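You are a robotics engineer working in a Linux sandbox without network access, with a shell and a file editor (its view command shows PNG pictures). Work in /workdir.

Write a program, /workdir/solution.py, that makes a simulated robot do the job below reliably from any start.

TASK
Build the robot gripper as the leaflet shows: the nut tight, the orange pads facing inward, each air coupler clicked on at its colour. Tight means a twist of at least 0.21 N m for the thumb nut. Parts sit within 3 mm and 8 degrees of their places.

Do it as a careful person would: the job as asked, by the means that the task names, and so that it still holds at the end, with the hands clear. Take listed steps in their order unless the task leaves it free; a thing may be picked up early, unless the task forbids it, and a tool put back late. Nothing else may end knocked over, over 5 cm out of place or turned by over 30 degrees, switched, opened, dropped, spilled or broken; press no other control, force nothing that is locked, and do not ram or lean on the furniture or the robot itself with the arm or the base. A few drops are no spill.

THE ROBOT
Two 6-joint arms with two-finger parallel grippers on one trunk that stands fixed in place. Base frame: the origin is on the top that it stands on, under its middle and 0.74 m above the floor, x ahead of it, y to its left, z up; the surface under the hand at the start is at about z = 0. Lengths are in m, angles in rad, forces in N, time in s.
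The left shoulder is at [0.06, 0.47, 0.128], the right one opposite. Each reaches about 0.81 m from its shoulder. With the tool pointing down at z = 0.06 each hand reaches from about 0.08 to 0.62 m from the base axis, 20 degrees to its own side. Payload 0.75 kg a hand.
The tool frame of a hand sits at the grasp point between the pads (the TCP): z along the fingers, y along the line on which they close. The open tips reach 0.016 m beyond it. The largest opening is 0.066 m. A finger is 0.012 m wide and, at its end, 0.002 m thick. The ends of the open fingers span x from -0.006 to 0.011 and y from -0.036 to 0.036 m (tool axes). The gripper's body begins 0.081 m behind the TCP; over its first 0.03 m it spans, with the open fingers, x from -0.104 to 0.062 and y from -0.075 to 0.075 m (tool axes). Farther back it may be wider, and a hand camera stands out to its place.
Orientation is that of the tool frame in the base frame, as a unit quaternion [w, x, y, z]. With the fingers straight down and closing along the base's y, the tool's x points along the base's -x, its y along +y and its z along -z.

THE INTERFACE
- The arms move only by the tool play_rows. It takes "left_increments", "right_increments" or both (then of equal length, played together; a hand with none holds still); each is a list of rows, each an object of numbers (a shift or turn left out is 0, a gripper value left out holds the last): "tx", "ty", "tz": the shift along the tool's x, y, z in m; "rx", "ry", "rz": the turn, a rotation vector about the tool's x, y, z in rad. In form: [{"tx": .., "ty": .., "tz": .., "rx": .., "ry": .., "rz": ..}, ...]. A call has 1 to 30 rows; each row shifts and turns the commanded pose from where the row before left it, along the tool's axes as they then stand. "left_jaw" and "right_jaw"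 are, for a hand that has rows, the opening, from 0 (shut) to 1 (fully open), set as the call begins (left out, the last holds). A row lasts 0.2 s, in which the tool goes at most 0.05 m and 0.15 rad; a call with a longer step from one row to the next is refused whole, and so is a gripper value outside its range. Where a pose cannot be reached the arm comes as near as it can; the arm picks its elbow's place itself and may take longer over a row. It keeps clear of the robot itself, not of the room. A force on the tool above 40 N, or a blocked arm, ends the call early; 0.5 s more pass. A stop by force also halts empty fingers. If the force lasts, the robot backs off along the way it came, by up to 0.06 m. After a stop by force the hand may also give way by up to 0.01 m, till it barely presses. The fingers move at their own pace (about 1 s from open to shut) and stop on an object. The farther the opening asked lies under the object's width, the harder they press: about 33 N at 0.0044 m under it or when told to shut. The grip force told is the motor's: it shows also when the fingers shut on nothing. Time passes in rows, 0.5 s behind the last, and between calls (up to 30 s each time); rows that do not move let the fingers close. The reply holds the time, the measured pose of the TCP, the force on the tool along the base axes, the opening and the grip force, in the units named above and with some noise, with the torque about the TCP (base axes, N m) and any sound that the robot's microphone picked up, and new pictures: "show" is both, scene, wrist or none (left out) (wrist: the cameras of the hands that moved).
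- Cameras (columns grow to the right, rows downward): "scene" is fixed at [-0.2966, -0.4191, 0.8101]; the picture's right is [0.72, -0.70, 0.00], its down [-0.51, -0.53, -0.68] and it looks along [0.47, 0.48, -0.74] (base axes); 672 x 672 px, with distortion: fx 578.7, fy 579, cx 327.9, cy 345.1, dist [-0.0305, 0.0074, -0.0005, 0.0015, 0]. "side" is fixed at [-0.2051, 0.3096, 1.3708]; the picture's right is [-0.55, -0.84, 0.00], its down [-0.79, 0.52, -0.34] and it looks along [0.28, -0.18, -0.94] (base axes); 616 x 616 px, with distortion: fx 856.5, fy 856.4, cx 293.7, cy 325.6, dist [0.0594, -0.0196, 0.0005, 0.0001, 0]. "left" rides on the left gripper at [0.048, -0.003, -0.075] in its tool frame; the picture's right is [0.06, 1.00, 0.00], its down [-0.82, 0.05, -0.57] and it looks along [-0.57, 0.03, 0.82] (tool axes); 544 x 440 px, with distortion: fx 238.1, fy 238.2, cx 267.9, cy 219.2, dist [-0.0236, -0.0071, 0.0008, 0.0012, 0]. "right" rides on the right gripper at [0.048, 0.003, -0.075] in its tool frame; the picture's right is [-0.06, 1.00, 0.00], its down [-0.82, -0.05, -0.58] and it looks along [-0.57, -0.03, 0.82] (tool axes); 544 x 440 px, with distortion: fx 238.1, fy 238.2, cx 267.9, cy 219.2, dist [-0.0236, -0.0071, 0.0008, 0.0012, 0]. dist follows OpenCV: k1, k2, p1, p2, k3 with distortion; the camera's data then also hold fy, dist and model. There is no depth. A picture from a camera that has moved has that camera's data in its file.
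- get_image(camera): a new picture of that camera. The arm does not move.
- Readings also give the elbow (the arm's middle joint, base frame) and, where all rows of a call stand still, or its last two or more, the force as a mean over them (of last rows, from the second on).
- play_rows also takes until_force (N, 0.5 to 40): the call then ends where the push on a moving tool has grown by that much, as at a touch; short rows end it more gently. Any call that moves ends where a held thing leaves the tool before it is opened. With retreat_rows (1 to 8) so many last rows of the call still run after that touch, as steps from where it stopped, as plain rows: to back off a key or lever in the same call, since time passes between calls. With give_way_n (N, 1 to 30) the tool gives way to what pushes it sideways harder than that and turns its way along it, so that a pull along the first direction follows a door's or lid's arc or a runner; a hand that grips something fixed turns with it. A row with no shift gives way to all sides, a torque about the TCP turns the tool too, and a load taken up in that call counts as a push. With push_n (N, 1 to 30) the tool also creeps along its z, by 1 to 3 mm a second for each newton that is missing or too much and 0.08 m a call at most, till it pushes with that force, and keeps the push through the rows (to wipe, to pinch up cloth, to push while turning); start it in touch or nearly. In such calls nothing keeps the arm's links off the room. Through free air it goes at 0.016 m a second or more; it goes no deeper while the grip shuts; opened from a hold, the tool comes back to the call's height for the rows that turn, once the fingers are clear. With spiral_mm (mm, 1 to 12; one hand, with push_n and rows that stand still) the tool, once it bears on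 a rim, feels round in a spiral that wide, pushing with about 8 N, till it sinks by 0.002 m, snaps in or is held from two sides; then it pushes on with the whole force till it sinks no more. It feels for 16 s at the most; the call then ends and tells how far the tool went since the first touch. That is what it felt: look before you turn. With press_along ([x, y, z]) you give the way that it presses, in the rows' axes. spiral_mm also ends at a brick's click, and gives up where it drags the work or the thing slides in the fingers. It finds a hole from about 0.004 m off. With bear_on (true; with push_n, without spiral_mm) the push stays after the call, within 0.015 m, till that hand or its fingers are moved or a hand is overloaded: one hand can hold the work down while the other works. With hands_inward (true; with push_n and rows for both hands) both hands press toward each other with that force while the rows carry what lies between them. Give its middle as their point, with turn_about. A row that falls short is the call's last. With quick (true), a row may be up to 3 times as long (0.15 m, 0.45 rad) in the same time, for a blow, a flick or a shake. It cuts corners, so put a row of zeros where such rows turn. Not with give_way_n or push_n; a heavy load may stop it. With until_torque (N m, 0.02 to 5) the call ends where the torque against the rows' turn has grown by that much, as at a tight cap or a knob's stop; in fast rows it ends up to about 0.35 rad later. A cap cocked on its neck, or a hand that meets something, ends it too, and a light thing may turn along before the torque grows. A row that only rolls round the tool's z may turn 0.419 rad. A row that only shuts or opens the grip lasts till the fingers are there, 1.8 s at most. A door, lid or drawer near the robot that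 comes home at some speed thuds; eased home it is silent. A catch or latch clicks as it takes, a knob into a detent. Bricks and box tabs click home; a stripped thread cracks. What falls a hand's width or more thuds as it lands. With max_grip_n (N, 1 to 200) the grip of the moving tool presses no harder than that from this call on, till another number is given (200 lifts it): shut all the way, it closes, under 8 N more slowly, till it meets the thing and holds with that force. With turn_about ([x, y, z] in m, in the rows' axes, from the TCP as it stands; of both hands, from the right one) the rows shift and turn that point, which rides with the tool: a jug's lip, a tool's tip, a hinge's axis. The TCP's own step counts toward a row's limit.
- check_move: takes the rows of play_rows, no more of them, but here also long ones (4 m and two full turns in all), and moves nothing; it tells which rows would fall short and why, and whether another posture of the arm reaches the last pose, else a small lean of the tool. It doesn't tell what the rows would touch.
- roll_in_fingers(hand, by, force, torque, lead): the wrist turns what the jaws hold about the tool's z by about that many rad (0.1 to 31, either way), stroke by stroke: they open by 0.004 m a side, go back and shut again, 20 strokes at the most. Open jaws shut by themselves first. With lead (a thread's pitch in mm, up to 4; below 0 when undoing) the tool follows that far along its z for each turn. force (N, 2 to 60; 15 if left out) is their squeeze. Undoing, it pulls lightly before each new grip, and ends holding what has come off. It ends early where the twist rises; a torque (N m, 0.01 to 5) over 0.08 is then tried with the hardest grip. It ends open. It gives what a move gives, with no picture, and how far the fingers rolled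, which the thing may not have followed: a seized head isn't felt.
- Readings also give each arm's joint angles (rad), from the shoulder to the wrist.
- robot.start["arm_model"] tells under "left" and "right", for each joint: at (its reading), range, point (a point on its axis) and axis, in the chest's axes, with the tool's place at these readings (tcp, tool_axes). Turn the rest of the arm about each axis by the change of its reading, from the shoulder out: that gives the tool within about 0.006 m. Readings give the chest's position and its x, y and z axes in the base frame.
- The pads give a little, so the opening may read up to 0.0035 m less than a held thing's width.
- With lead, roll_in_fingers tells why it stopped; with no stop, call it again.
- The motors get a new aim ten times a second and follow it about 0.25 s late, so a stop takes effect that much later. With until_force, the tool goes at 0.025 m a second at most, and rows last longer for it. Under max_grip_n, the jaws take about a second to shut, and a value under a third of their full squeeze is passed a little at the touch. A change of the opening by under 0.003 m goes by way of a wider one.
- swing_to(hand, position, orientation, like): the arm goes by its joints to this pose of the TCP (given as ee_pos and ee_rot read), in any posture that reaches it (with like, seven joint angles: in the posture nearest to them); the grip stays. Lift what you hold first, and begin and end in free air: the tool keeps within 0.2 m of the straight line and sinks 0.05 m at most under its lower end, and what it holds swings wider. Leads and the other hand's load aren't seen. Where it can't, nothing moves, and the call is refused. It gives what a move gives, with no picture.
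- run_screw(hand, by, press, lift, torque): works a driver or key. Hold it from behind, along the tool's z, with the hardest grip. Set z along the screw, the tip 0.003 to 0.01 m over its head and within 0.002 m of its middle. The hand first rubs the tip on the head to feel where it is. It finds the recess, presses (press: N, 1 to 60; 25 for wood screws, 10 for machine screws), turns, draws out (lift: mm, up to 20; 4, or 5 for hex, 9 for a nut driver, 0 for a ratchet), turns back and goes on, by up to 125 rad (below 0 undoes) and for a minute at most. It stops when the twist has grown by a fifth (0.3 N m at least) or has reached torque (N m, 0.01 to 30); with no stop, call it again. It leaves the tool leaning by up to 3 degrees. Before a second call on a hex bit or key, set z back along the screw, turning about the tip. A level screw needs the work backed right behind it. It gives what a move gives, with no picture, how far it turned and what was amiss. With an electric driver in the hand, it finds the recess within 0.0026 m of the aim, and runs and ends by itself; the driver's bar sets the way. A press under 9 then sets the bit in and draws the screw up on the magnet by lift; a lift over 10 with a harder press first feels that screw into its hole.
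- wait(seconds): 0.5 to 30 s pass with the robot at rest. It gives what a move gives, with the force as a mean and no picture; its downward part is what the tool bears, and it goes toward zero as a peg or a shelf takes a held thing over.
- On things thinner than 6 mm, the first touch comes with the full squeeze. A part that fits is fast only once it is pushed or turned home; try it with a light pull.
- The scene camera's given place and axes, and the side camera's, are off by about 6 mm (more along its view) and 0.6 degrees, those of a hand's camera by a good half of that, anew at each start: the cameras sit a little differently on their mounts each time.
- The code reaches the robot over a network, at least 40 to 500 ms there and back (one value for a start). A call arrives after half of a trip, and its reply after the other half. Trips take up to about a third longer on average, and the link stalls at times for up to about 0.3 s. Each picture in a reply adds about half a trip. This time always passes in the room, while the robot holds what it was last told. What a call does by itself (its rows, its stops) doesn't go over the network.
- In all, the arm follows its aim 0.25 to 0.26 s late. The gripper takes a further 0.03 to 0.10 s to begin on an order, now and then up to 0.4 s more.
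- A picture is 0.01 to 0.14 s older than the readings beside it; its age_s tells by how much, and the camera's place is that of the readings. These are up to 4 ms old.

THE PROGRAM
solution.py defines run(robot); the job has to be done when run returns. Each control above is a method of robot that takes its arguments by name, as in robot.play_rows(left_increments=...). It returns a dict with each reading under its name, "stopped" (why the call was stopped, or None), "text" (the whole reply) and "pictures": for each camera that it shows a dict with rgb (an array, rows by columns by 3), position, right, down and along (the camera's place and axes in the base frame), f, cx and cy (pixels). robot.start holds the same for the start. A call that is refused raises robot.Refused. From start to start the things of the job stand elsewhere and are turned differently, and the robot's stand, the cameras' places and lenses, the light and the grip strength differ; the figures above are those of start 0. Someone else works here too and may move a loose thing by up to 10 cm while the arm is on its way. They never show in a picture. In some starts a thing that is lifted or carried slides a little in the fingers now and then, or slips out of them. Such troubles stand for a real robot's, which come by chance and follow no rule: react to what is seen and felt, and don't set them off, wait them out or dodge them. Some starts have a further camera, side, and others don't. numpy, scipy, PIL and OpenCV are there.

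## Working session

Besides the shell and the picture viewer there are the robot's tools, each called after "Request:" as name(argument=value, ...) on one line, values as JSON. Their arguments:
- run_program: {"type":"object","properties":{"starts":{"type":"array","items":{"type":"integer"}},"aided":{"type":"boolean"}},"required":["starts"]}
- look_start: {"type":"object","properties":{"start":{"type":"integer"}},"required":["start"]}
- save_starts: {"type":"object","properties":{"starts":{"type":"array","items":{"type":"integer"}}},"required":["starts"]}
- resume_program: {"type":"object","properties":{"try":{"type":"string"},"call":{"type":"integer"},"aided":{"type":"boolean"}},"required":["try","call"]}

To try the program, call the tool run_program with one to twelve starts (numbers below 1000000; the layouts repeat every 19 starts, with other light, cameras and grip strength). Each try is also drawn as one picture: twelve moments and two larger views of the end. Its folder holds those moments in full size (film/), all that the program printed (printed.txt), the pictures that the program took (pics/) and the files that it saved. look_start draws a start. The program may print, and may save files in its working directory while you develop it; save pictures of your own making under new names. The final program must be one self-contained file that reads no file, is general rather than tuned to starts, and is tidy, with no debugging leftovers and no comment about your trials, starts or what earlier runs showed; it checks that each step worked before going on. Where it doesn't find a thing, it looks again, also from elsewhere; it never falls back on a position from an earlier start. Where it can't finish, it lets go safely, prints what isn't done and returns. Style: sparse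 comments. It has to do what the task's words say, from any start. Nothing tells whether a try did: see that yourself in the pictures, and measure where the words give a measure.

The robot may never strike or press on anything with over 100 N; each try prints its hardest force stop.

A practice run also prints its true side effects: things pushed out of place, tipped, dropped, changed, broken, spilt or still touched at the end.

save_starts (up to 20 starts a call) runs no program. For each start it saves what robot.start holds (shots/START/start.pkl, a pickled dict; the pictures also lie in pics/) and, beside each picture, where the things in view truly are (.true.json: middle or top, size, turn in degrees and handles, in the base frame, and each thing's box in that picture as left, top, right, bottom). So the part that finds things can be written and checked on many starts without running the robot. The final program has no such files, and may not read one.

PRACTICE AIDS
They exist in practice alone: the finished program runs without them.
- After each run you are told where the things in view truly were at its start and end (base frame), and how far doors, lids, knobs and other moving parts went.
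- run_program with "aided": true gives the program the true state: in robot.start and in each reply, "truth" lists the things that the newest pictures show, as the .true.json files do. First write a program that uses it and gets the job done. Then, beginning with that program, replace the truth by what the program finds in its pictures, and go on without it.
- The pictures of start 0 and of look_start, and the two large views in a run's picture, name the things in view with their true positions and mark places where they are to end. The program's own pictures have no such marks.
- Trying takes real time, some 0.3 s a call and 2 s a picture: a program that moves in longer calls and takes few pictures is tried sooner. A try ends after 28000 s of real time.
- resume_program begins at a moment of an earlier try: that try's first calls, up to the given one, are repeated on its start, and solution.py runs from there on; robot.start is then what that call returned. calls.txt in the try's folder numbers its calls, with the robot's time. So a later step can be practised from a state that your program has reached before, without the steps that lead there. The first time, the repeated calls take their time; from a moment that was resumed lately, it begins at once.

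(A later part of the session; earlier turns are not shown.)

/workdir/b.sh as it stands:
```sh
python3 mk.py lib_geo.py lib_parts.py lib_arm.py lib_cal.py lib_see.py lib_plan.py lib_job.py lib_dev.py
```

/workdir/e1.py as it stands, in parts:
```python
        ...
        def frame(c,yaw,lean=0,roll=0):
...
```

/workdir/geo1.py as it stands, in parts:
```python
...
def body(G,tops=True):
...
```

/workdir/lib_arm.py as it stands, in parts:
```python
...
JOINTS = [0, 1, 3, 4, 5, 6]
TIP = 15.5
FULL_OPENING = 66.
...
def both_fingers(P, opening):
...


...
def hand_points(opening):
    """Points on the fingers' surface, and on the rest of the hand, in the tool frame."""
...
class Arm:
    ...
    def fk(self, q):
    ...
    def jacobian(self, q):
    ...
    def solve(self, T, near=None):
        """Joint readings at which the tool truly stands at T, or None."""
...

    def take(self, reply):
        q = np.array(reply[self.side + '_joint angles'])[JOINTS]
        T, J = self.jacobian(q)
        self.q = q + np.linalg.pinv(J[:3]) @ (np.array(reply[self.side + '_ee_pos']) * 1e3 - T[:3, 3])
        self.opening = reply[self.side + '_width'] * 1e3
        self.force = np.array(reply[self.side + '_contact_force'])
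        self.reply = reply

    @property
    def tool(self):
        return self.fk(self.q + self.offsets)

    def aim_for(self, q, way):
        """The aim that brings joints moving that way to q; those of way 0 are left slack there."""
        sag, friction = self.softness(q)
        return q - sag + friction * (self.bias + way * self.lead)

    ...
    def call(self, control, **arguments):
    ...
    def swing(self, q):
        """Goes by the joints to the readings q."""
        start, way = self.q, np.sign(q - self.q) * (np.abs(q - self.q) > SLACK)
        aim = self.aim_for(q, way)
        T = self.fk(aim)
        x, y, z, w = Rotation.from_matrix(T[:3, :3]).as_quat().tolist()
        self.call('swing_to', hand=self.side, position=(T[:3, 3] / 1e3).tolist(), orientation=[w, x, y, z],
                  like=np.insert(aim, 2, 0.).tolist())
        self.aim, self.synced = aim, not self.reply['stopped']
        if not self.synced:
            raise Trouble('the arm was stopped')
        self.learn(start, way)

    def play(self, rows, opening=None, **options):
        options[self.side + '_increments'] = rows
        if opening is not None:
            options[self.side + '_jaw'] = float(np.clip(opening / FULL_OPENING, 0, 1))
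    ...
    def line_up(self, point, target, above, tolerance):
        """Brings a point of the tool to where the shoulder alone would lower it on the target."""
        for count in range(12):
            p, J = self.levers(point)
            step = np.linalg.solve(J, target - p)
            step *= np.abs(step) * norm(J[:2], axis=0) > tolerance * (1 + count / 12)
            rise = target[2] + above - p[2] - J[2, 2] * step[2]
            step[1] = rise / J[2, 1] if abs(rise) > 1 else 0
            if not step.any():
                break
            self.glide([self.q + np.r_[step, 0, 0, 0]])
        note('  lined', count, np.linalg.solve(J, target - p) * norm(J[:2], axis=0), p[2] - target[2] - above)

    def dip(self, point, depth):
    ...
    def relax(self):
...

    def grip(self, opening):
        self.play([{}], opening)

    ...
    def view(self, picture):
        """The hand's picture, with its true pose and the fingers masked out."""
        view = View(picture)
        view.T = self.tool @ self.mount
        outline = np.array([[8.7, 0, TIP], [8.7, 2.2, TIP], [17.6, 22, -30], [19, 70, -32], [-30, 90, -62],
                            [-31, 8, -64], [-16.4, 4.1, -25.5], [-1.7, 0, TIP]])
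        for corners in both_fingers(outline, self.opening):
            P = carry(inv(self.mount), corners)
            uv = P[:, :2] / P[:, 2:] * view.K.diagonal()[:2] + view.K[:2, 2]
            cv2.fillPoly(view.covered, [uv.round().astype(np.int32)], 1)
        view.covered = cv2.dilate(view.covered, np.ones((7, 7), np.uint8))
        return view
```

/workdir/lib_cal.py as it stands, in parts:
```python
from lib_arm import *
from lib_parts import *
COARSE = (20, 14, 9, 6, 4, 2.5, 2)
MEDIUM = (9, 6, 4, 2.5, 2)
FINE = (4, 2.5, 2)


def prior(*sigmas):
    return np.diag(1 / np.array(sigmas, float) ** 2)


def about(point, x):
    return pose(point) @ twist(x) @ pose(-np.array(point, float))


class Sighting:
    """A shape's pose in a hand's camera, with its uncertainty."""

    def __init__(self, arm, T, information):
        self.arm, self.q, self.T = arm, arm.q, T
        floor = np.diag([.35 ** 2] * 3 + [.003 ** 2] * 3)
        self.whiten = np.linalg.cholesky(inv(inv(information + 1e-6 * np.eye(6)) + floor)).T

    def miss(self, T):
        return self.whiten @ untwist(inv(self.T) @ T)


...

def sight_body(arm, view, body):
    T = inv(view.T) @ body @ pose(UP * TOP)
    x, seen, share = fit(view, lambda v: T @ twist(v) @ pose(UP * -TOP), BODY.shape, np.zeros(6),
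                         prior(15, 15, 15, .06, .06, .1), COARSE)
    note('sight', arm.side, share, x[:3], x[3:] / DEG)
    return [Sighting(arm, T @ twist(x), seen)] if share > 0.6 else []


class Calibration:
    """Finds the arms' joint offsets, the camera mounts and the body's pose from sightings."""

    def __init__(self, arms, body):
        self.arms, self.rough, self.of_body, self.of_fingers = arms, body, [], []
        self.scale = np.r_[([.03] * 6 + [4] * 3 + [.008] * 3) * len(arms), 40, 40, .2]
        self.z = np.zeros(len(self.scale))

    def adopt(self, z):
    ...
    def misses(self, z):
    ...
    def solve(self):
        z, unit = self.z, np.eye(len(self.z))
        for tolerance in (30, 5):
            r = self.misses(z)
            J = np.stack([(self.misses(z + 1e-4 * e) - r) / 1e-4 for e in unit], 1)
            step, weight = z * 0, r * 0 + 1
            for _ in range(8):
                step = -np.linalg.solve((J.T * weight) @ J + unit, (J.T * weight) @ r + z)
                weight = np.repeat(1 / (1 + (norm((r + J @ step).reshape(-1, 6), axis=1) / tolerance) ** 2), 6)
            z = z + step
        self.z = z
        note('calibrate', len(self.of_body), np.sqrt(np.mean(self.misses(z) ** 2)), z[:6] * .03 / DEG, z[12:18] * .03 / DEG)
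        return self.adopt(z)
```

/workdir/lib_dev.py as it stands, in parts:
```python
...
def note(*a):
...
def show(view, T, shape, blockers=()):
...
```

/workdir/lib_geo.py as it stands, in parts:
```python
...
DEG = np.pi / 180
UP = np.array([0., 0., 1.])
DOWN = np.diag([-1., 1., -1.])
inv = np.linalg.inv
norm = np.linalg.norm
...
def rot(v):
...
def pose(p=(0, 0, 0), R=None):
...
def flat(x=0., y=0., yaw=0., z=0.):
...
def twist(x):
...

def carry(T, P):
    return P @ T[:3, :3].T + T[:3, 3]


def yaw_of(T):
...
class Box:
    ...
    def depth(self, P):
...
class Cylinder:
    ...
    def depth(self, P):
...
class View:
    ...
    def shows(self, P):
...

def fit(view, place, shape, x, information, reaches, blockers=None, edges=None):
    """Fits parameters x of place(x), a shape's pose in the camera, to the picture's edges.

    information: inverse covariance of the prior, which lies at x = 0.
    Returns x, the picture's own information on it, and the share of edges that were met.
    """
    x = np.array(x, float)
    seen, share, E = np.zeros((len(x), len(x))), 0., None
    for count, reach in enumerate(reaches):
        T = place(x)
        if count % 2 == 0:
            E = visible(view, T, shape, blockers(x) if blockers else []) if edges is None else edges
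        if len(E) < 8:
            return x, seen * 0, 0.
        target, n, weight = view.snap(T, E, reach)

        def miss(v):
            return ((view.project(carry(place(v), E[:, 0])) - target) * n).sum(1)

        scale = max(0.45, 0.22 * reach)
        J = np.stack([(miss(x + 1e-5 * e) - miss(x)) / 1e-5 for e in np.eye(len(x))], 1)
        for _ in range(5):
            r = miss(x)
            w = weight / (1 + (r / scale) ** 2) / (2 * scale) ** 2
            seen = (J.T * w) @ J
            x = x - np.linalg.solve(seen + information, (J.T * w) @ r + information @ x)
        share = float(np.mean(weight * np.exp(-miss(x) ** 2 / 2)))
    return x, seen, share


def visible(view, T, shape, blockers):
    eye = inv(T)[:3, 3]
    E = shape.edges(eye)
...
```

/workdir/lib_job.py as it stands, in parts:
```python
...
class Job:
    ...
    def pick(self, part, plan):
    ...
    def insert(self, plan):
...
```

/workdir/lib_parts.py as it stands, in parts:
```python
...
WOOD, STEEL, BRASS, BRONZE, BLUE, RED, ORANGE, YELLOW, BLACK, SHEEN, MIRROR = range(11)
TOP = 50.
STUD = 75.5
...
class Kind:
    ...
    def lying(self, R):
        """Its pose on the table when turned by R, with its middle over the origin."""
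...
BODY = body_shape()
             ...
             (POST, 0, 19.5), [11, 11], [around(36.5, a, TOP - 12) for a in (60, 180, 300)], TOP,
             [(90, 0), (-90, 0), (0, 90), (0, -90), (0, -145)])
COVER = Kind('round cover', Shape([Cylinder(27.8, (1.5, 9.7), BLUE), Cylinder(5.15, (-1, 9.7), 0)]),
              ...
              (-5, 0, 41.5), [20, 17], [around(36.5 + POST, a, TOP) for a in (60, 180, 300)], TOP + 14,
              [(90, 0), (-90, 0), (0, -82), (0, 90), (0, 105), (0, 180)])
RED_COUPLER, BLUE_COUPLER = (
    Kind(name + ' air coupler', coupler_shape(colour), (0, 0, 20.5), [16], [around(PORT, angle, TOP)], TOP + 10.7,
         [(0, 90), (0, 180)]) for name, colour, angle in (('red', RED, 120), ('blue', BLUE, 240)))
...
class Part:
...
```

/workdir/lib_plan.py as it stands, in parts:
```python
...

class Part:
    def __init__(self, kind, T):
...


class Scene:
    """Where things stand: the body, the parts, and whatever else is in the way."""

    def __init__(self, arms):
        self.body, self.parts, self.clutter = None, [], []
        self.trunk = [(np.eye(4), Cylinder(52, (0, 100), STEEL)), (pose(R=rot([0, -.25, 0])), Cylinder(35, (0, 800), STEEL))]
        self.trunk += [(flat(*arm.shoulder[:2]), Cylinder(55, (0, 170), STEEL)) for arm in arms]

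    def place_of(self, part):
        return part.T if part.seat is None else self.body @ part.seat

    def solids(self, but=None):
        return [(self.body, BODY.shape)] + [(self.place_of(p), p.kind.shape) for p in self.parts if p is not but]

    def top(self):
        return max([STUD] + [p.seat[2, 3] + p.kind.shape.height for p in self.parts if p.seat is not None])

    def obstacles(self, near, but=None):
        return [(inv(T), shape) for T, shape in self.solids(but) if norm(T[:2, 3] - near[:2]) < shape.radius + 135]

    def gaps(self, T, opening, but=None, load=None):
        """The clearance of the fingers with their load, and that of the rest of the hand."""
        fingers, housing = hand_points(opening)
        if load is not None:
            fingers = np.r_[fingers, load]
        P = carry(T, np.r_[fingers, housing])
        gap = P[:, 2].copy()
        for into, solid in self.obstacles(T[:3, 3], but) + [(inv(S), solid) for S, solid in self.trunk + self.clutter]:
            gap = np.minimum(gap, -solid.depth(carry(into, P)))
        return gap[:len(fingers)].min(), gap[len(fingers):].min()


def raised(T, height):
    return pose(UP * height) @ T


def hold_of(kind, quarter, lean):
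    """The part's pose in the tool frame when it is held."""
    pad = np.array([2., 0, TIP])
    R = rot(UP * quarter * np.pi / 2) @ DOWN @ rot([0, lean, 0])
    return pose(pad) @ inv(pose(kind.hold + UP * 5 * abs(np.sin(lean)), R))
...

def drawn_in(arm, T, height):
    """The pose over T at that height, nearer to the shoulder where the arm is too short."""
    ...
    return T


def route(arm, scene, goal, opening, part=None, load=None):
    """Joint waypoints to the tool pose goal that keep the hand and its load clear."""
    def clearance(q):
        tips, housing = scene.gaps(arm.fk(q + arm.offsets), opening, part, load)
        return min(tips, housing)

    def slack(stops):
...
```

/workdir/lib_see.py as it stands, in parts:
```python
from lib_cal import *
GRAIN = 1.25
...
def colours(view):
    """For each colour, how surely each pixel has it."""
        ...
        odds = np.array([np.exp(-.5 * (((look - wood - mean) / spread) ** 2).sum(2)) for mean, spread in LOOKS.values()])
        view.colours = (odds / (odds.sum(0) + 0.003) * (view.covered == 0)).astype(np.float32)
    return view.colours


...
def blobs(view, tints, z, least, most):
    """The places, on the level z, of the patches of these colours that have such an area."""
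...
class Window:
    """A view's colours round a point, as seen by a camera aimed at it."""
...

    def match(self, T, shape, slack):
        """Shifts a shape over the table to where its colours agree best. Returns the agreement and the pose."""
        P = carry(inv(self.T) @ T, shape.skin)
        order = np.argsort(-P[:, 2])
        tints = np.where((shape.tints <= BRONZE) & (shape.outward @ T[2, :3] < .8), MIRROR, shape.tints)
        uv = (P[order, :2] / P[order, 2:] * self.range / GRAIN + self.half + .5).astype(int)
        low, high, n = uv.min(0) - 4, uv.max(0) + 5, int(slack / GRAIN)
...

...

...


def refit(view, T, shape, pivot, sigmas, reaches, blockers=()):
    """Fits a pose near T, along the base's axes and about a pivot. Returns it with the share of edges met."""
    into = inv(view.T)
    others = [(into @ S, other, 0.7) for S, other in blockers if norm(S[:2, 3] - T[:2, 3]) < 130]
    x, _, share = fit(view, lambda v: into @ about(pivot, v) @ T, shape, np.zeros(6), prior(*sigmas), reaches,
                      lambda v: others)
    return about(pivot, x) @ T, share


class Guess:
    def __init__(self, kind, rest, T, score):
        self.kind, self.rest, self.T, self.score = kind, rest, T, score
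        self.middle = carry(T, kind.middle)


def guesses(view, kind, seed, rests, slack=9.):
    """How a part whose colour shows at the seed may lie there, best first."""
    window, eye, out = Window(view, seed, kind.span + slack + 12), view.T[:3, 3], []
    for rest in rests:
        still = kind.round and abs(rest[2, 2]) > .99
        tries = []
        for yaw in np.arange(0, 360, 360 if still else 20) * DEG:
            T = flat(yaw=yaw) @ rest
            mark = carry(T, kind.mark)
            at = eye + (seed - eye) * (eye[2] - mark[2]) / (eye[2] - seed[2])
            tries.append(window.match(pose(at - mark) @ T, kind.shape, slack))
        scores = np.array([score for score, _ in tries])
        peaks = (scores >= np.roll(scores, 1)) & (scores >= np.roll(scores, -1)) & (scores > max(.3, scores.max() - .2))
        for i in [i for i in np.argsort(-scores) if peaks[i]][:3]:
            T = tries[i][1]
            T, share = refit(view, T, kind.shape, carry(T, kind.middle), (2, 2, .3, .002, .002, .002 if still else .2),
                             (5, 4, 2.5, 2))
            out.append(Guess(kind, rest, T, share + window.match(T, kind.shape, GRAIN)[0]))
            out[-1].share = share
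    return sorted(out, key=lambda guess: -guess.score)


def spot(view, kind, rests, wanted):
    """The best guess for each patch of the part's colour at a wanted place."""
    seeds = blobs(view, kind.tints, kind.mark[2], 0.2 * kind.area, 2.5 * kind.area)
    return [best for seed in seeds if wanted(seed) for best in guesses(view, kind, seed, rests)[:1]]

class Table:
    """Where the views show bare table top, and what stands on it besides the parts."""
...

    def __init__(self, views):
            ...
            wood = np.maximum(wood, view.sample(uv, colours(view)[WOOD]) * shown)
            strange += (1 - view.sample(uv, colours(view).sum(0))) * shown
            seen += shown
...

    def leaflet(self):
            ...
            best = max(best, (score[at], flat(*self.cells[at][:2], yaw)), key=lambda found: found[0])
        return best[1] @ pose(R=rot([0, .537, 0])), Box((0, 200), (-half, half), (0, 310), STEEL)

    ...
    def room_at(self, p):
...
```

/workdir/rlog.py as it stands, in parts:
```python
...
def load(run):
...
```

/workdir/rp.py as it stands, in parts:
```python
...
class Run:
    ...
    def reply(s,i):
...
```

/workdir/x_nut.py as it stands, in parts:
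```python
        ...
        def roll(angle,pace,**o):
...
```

```bash
cd /workdir && cat > ed.py <<'E'
def sub(f,a,b):
    s=open(f).read(); assert s.count(a)==1,(f,s.count(a),a[:60]); open(f,'w').write(s.replace(a,b))
def cut(f,a,b,new):
    s=open(f).read(); i=s.index(a); j=s.index(b,i) if b else len(s); open(f,'w').write(s[:i]+new+s[j:])
E
python3 - <<'E'
from ed import *
p='lib_parts.py'
sub(p,"(0, 90), (0, -90), (0, -145)])","(0, 90), (0, -90), (0, 110), (0, -145)])")
sub(p,"(0, -82), (0, 90), (0, 105)","(0, -82), (0, 105)")
a='lib_arm.py'
cut(a,"    def take(self, reply):","    @property","""    def readings(self, reply):
        q = np.array(reply[self.side + '_joint angles'])[JOINTS]
        T, J = self.jacobian(q)
        return q + np.linalg.pinv(J[:3]) @ (np.array(reply[self.side + '_ee_pos']) * 1e3 - T[:3, 3])

    def take(self, reply):
        self.reply, self.q, self.opening = reply, self.readings(reply), reply[self.side + '_width'] * 1e3

""")
cut(a,"    def grip(self, opening):","        outline = ","""    def roll(self, angle, pace, **options):
        rows = int(abs(angle) / pace) + 1
        self.play([{'rz': angle / rows}] * rows, **options)
        self.aim = self.aim - np.r_[0, 0, 0, 0, 0, angle]

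    def roll_torque(self):
        return abs(self.tool[:3, 2] @ self.reply[self.side + '_torque'])

    def feel(self):
        \"\"\"Presses down and feels round for the way in.\"\"\"
        self.relax()
        self.play([{}] * 3, push_n=10, spiral_mm=3, press_along=(-self.tool[2, :3]).tolist())
        note('   felt', self.reply['text'].split('\\n')[-1][-150:], self.reply['stopped'])
        self.synced = False

    def grip(self, opening, **options):
        self.play([{}], opening, **options)

    def look(self):
        if self.side not in self.reply.get('pictures', {}):
            self.play([{}], show='wrist')
        return self.view(self.reply)

    def view(self, reply):
        \"\"\"The hand's picture in a reply, with its true pose and the fingers masked out.\"\"\"
        view = View(reply['pictures'][self.side])
        view.T = self.fk(self.readings(reply) + self.offsets) @ self.mount
""")
sub(a,"both_fingers(outline, self.opening)","both_fingers(outline, reply[self.side + '_width'] * 1e3)")
sub(a,"        note('  lined', count, np.linalg.solve(J, target - p) * norm(J[:2], axis=0), p[2] - target[2] - above)\n","")
s='lib_see.py'
sub(s,"from lib_cal import *","from lib_parts import *")
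sub(s,"""        view.colours = (odds / (odds.sum(0) + 0.003) * (view.covered == 0)).astype(np.float32)
""","""        odds *= (view.covered == 0) / (odds.sum(0) + 0.003)
        view.colours = np.r_[odds, [odds[BLACK] + odds[STEEL]]].astype(np.float32)
""")
cut(s,"    def match(self, T, shape, slack):","        uv = (P[order","""    def match(self, T, shape, slack):
        \"\"\"Shifts a shape over the table to where its colours agree best. Returns the agreement and the pose.\"\"\"
        P = carry(inv(self.T) @ T, shape.skin)
        order, level = np.argsort(-P[:, 2]), shape.outward @ T[2, :3] > .8
        tints = np.select([(shape.tints <= BRONZE) & ~level, (shape.tints == BLACK) & level], [MIRROR, SHEEN], shape.tints)
""")
cut(s,"def refit(","class Table:",'''def refit(view, T, shape, pivot, sigmas, reaches, blockers=()):
    """Fits a pose near T, along the base's axes and about a pivot. Returns it with the share of edges met."""
    into = inv(view.T)
    others = [(into @ S, other, 0.7) for S, other in blockers if norm(S[:2, 3] - T[:2, 3]) < 130]
    x, _, share = fit(view, lambda v: into @ about(pivot, v) @ T, shape, np.zeros(6), prior(*sigmas), reaches, others)
    show(view, into @ about(pivot, x) @ T, shape, others)
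    return about(pivot, x) @ T, share


def guesses(view, kind, seed, rests, slack=9.):
    """How a part whose colour shows at the seed may lie there."""
    window, eye = Window(view, seed, kind.span + slack + 12), view.T[:3, 3]
    for rest in rests:
        still = kind.round and abs(rest[2, 2]) > .99
        tries = []
        for yaw in np.arange(0, 360, 360 if still else 20) * DEG:
            T = flat(yaw=yaw) @ rest
            mark = carry(T, kind.mark)
            at = eye + (seed - eye) * (eye[2] - mark[2]) / (eye[2] - seed[2])
            tries.append(window.match(pose(at - mark) @ T, kind.shape, slack))
        scores = np.array([score for score, _ in tries])
        peaks = (scores >= np.roll(scores, 1)) & (scores >= np.roll(scores, -1)) & (scores > max(.3, scores.max() - .2))
        for i in [i for i in np.argsort(-scores) if peaks[i]][:3]:
            T = tries[i][1]
            T, share = refit(view, T, kind.shape, carry(T, kind.middle), (2, 2, .3, .002, .002, .002 if still else .2),
                             (5, 4, 2.5, 2))
            yield Part(kind, T, share + window.match(T, kind.shape, GRAIN)[0] - (0 if T[2, 2] > .95 else .1))


def spot(view, kind, wanted, toppled):
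    """The best guess for each patch of the part's colour at a wanted place."""
    seeds = []
    for tints in [kind.tints] + [[SHEEN, ORANGE]] * (toppled and ORANGE in kind.tints):
        for seed in blobs(view, tints, kind.mark[2], 0.2 * kind.area, 2.5 * kind.area):
            if wanted(seed) and all(norm(seed - other) > 4 for other in seeds):
                seeds.append(seed)
                found = list(guesses(view, kind, seed, [np.eye(4)] + (kind.falls if toppled else [])))
                if found:
                    yield max(found, key=lambda part: part.score)


class Assembly:
    """The outside of the body with what is fitted to it."""

    def __init__(self, fitted):
        pieces = [(np.eye(4), BODY)] + [(part.T, part.kind.shape) for part in fitted]
        self.skin = np.concatenate([carry(T, shape.skin) for T, shape in pieces])
        self.outward = np.concatenate([shape.outward @ T[:3, :3].T for T, shape in pieces])
        self.tints = np.concatenate([shape.tints for _, shape in pieces])


def find_body(view, fitted):
    """Finds the body by its coloured ports, wherever it shows. Returns its pose with the share of edges met."""
    whole, best = Assembly(fitted), (None, 0.)
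    for kind in (RED_COUPLER, BLUE_COUPLER):
        port = pose(-kind.seats[0][:3, 3])
        for seed in blobs(view, kind.tints, TOP, 120, 900):
            window = Window(view, seed, 150)
            score, T = max((window.match(flat(*seed[:2], yaw, TOP) @ port, whole, 12) for yaw in np.arange(45) * 8 * DEG),
                           key=lambda found: found[0])
            if score > .3:
                T, share = refit(view, T, BODY, carry(T, UP * TOP), (15, 15, 15, .06, .06, .1), COARSE[1:],
                                 [(T @ part.T, part.kind.shape) for part in fitted])
                best = max(best, (T, share * min(1, 2 * view.shows(carry(inv(view.T) @ T, BODY.corners[:, 0])).mean())),
                           key=lambda found: found[1])
    return best


def levelled(T, pivot):
    """The body's pose flat on the table, with the pivot where T has it."""
    S = flat(yaw=yaw_of(T))
    S[:2, 3] = (carry(T, pivot) - carry(S, pivot))[:2]
    return S


''')
sub(s,"colours(view).sum(0)","colours(view)[:SHEEN].sum(0)")
sub(s,"return best[1] @ pose(R=rot([0, .537, 0]))","return best[1] @ pose((-5, 0, 0), rot([0, .537, 0]))")
g='lib_geo.py'
sub(g,"reaches, blockers=None, edges=None):","reaches, blockers=(), edges=None):")
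sub(g,"visible(view, T, shape, blockers(x) if blockers else [])","visible(view, T, shape, blockers)")
c='lib_cal.py'
cut(c,"from lib_parts","class Sighting","from lib_see import *\n\n\n")
sub(g,"def carry(T, P):","""def about(point, x):
    return pose(point) @ twist(x) @ pose(-np.array(point, float))


def raised(T, height):
    return pose(UP * height) @ T


def carry(T, P):""")
sub(g,"def fit(view,","""COARSE = (20, 14, 9, 6, 4, 2.5, 2)
MEDIUM = COARSE[2:]


def prior(*sigmas):
    return np.diag(1 / np.array(sigmas, float) ** 2)


def fit(view,""")
cut(c,"def sight_body(","class Calibration","""def sight_body(arm, view, body):
    if body is None:
        return []
    T = inv(view.T) @ raised(body, TOP)
    x, seen, share = fit(view, lambda v: T @ twist(v) @ pose(UP * -TOP), BODY, np.zeros(6),
                         prior(15, 15, 15, .06, .06, .1), COARSE)
    note('sight', arm.side, share, x[:3], x[3:] / DEG)
    return [Sighting(arm, T @ twist(x), seen)] if share > 0.6 else []


""")
sub(c,"T = inv(view.T) @ raised(body, TOP)","T = inv(view.T) @ body @ pose(UP * TOP)")
sub(c,"""        self.z = z
        note('calibrate', len(self.of_body), np.sqrt(np.mean(self.misses(z) ** 2)), z[:6] * .03 / DEG, z[12:18] * .03 / DEG)
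""","""        self.z, self.error = z, np.sqrt(np.mean(self.misses(z) ** 2)) if len(r) else np.inf
""")
E
grep -n "def fit" -A6 lib_geo.py | head -12; python3 - <<'E'
import pickle
for run,i in (('010_start5',102),('010_start5',222),('010_start15',597),('010_start5',167)):
    try:
        L=pickle.load(open(f'/workdir/runs/{run}/log.pkl','rb')); n,k,r=L[i]; h=k['hand']
        j=i-1
        while 'refused' in L[j][2]: j-=1
        print(run,i,h,[round(v,3) for v in k['position']],[round(v,2) for v in k['like']],'from',L[j][2][h+'_ee_pos'],L[j][2][h+'_joint angles'],r.get('refused'))
    except Exception as e: print(run,i,e)
E
grep -n refused runs/010_start*/notes.txt | cut -c1-60
```

```text
258:def fit(view, place, shape, x, information, reaches, blockers=(), edges=None):
259-    """Fits parameters x of place(x), a shape's pose in the camera, to the picture's edges.
260-
261-    information: inverse covariance of the prior, which lies at x = 0.
262-    Returns x, the picture's own information on it, and the share of edges that were met.
263-    """
264-    x = np.array(x, float)
010_start5 102 'hand'
010_start5 222 left [-0.002, 0.389, 0.09] [2.27, -0.49, 0.0, 2.57, -0.02, 1.44, -0.03] from [0.2779, 0.5001, 0.2729] [-0.127, -0.476, 0.0, 1.878, -0.01, 1.696, -0.166] it found no way there; nothing moved
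010_start15 597 right [0.183, -0.081, 0.175] [1.5, 0.26, 0.0, 1.5, -0.51, 1.57, -1.11] from [0.3402, 0.0557, 0.1476] [0.979, 0.719, 0.0, 0.796, 0.316, 1.367, 2.265] it found no way there; nothing moved
010_start5 167 'hand'
runs/010_start15/notes.txt:75:102 TROUBLE bronze ring swing_
runs/010_start15/notes.txt:128:167 TROUBLE letting go swing_
runs/010_start15/notes.txt:390:597 TROUBLE jaw sensor swing_
runs/010_start5/notes.txt:158:222 TROUBLE round cover swing_
runs/010_start5/notes.txt:160:228 TROUBLE round cover swing_
```

```bash
cd /workdir && python3 - <<'E'
import pickle
for run,i in (('010_start15',102),('010_start15',167)):
        L=pickle.load(open(f'/workdir/runs/{run}/log.pkl','rb')); n,k,r=L[i]; h=k['hand']
        j=i-1
        while 'refused' in L[j][2]: j-=1
        print(run,i,h,[round(v,3) for v in k['position']],[round(v,2) for v in k['like']],'from',L[j][2][h+'_ee_pos'],L[j][2][h+'_joint angles'],r.get('refused'),'other',L[j][2]['right_ee_pos'],L[j][2]['left_ee_pos'])
import glob,numpy as np
for f in sorted(glob.glob('runs/010_start*/log.pkl')):
    L=pickle.load(open(f,'rb')); best=[]
    for i,(n,k,r) in enumerate(L):
        if n=='swing_to' and 'refused' not in r and 'refused' not in L[i-1][2]:
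            d=np.abs(np.array(k['like'])-L[i-1][2][k['hand']+'_joint angles']); best.append((d[0].round(2),d[6].round(2)))
    print(f[5:16],np.max(best,0),end='; ')
E
```

```text
010_start15 102 left [0.24, -0.099, 0.12] [1.24, 0.81, 0.0, 0.67, 0.06, 1.46, 2.6] from [0.4293, 0.2251, 0.1499] [0.686, 0.229, 0.0, 1.555, -0.234, 1.255, -2.159] it found no way there; nothing moved other [0.2679, -0.5023, 0.2692] [0.4293, 0.2251, 0.1499]
010_start15 167 left [0.432, 0.222, 0.082] [0.69, 0.28, 0.0, 1.72, -0.27, 0.99, -2.09] from [0.2439, -0.0946, 0.1171] [1.234, 0.827, 0.0, 0.656, 0.068, 1.489, 2.58] it found no way there; nothing moved other [0.2678, -0.5024, 0.2694] [0.2439, -0.0946, 0.1171]
010_start0/ [1.72 4.93]; 010_start1/ [1.4  4.93]; 010_start10 [1.44 5.05]; 010_start11 [1.61 4.84]; 010_start12 [1.43 5.33]; 010_start15 [1.68 4.75]; 010_start2/ [1.66 4.82]; 010_start4/ [1.67 4.61]; 010_start5/ [1.65 5.18]; 010_start6/ [1.54 5.  ]; 010_start7/ [1.88 4.79]; 010_start8/ [1.68 4.87]; 
```

```bash
cd /workdir && python3 - <<'E'
from ed import *
a='lib_arm.py'
sub(a,"""        self.call('swing_to', hand=self.side, position=(T[:3, 3] / 1e3).tolist(), orientation=[w, x, y, z],
                  like=np.insert(aim, 2, 0.).tolist())
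""","""        try:
            self.call('swing_to', hand=self.side, position=(T[:3, 3] / 1e3).tolist(), orientation=[w, x, y, z],
                      like=np.insert(aim, 2, 0.).tolist())
        except Trouble:
            if np.abs(q - start).max() < 0.5:
                raise
            note('swing split')
            self.swing((start + q) / 2)
            return self.swing(q)
""")
p='lib_plan.py'
cut(p,"class Part:","def drawn_in",'''class Scene:
    """Where things stand. Fitted parts are given in the body's frame, loose ones in the base's."""

    def __init__(self, arms):
        self.body, self.table, self.fitted, self.loose = None, None, [], []
        self.trunk = [(np.eye(4), Cylinder(52, (0, 100), STEEL)),
                      (pose(R=rot([0, -.25, 0])), Cylinder(35, (0, 800), STEEL))]
        for arm in arms:
            self.trunk += [(flat(*arm.shoulder[:2]), Cylinder(r, (0, h), STEEL)) for r, h in ((55, 170), (90, 25))]

    def fixtures(self):
        return self.trunk + (self.table.clutter if self.table else [])

    def assembly(self):
        if self.body is None:
            return []
        return [(self.body, BODY)] + [(self.body @ part.T, part.kind.shape) for part in self.fitted]

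    def solids(self, but=None):
        return self.assembly() + [(part.T, part.kind.shape) for part in self.loose if part is not but]

    def top(self):
        return max([STUD] + [part.T[2, 3] + part.kind.shape.height for part in self.fitted])

    def missing(self, kind):
        """The kind's empty seats, in the body's frame."""
        return [S for S in kind.seats if all(p.kind is not kind or norm(p.T[:2, 3] - S[:2, 3]) > 10 for p in self.fitted)]

    def in_sight(self, view, point):
        P = np.linspace(point, view.T[:3, 3], 100)
        return all(solid.depth(carry(inv(T), P)).max() < -2 for T, solid in self.assembly() + self.fixtures())

    def gaps(self, T, opening, but=None, load=None):
        """The clearance of the fingers with their load, and that of the rest of the hand."""
        fingers, housing = hand_points(opening)
        if load is not None:
            fingers = np.r_[fingers, load]
        P = carry(T, np.r_[fingers, housing])
        gap = P[:, 2].copy()
        near = [(S, shape) for S, shape in self.solids(but) if norm(S[:2, 3] - T[:2, 3]) < shape.radius + 150]
        for S, solid in near + self.fixtures():
            gap = np.minimum(gap, -solid.depth(carry(inv(S), P)))
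        return gap[:len(fingers)].min(), gap[len(fingers):].min()

    def free_spots(self):
        """Places on the bare table, the handiest first."""
        spots = []
        for p in np.mgrid[130:440:25, -300:301:25].reshape(2, -1).T:
            room = min([self.table.room_at(p)] + [norm(T[:2, 3] - p) - shape.radius for T, shape in self.solids()])
            if room > 34:
                spots.append((max(0, 65 - room) / 10 + norm(p - self.body[:2, 3]) / 100 + abs(p[0] - 270) / 100, p))
        return [p for _, p in sorted(spots, key=lambda spot: spot[0])]


def spins(kind, T):
    """The poses that come to the same as T."""
    return [T @ flat(yaw=a) for a in np.arange(18) * np.pi / 9] if kind.round and abs(T[2, 2]) > .95 else [T]


class Grasp:
    """A hand on a part: turned by quarters about the part's z, and leaning about the line on which it closes."""

    def __init__(self, arm, kind, quarter, lean):
        self.arm, self.kind, self.lean = arm, kind, lean
        R = rot(UP * quarter * np.pi / 2) @ DOWN @ rot([0, lean, 0])
        self.hold = pose((2, 0, TIP - 4.5 + 4 * abs(np.sin(lean)))) @ inv(pose(kind.waist, R))
        self.width = kind.widths[quarter % len(kind.widths)]
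        self.opening = min(FULL_OPENING, self.width + 14)

    def strain(self, scene, T, opening, rise, but):
        """How awkward it is to come down to where the part stands at T; infinite if it can't be done."""
        arm, tool = self.arm, T @ inv(self.hold)
        stretch = max(arm.stretch(tool), arm.stretch(raised(tool, rise)))
        q = arm.solve(tool) if stretch < 0.99 else None
        if q is None or arm.room(q) < 0.1:
            return np.inf
        tips, housing = scene.gaps(tool, opening, but)
        housing = min(housing, scene.gaps(raised(tool, rise), opening, but)[1])
        if tips < -1 or housing < 4:
            return np.inf
        return (max(0, stretch - .93) * 25 + max(0, .35 - arm.room(q)) * 6
                + max(0, 3 - tips) * .8 + max(0, 8 - tips) * .1 + max(0, 25 - housing) * .1)

    def hover(self, T):
        return max(80 - carry(T, self.kind.waist)[2], 40)

    def pick_strain(self, scene, part, T):
        return self.strain(scene, T, self.opening + 4, self.hover(T), part)

    def seat_strain(self, scene, seat, but=None):
        rise = scene.top() + 14 - seat[2, 3] - self.kind.short
        return self.strain(scene, raised(scene.body @ seat, self.kind.short), self.width + 4, rise, but)

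    def place(self, scene, R, but=None):
        """Where to put the part down, turned by R and by any yaw. Returns the strain and the pose."""
        best, rest = (np.inf, None), self.kind.lying(R)
        for count, p in enumerate(scene.free_spots()[:40]):
            for yaw in np.arange(12) * np.pi / 6:
                T = flat(*p, yaw) @ rest
                best = min(best, (self.strain(scene, T, self.opening, 40, but) + count * .1, T), key=lambda o: o[0])
            if best[0] < 1 + count * .3:
                break
        return best


class Plan:
    """Takes a part, seen as standing at start, to a seat in the body's frame or else to a place on the table."""

    def __init__(self, cost=np.inf, grasp=None, part=None, start=None, seat=None, place=None):
        self.cost, self.grasp, self.part, self.start, self.seat, self.place = cost, grasp, part, start, seat, place


def plan_fit(arms, scene, part):
    """The least awkward way to take an upright part straight to its seat."""
    kind, best = part.kind, Plan()
    for lean in np.array([0, 12, -12, 24, -24]) * DEG:
        for arm, quarter in product(arms, range(1 if kind.round else 4)):
            grasp, handicap = Grasp(arm, kind, quarter, lean), abs(lean) * 8 + quarter % 2 * .5
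            if handicap > best.cost:
                continue
            cost, start = min(((grasp.pick_strain(scene, part, T), T) for T in spins(kind, part.T)), key=lambda o: o[0])
            for seat in [T for S in scene.missing(kind) for T in spins(kind, S)]:
                outward = seat[:2, 3] / max(norm(seat[:2, 3]), 1)
                total = handicap + cost + .5 * (norm(outward) + (seat @ inv(grasp.hold))[:2, 0] @ outward) ** 2
                if total < best.cost:
                    total += grasp.seat_strain(scene, seat, part)
                    best = Plan(total, grasp, part, start, seat) if total < best.cost else best
    return best


def plan_shift(arms, scene, part):
    """A way to bring a part to a handier place on the table, as nearly upright as one move can set it."""
    kind, picks, best = part.kind, [], Plan()
    for start, quarter in product(spins(kind, part.T), range(4)):
        side = rot(UP * quarter * np.pi / 2)
        up = start[2, :3] @ side
        if abs(up[1]) > .5 or kind.round and abs(up[2]) > .95 and quarter:
            continue
        tilt = np.arctan2(-up[0], up[2])
        for arm, slant in product(arms, np.array([0, 12, -12, 24, -24, 36, -36, 44, -44, 52, -52, 60, -60]) * DEG):
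            left = tilt - np.clip(tilt, slant - 50 * DEG, slant + 50 * DEG)
            grasp = Grasp(arm, kind, quarter, slant - tilt)
            if abs(slant) < .5 or abs(left) < abs(tilt) - 1:
                cost = grasp.pick_strain(scene, part, start) + abs(slant) + 8 * max(0, abs(left) - .1)
                picks += [(cost, grasp, start, side, tilt, slant)] * int(cost < np.inf)
    for cost, grasp, start, side, tilt, slant in sorted(picks, key=lambda pick: pick[0])[:8]:
        for limit in np.array([50, 36, 0]) * DEG:
            left = tilt - np.clip(tilt, slant - limit, slant + limit)
            total = cost + 8 * max(0, abs(left) - .1)
            if total < best.cost:
                strain, place = grasp.place(scene, rot([0, left, 0]) @ side.T, part)
                best = Plan(total + strain, grasp, part, start, place=place) if total + strain < best.cost else best
    return best


''')
sub(p,"from lib_cal import *","from lib_cal import *\nfrom itertools import product")
sub(p,"""def route(arm, scene, goal, opening, part=None, load=None):""","""def route(arm, scene, goal, load=None):""")
sub(p,"""        tips, housing = scene.gaps(arm.fk(q + arm.offsets), opening, part, load)
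        return min(tips, housing)
""","""        return min(scene.gaps(arm.fk(q + arm.offsets), arm.opening, load=load))
""")
E
```

```text
(no output)
```

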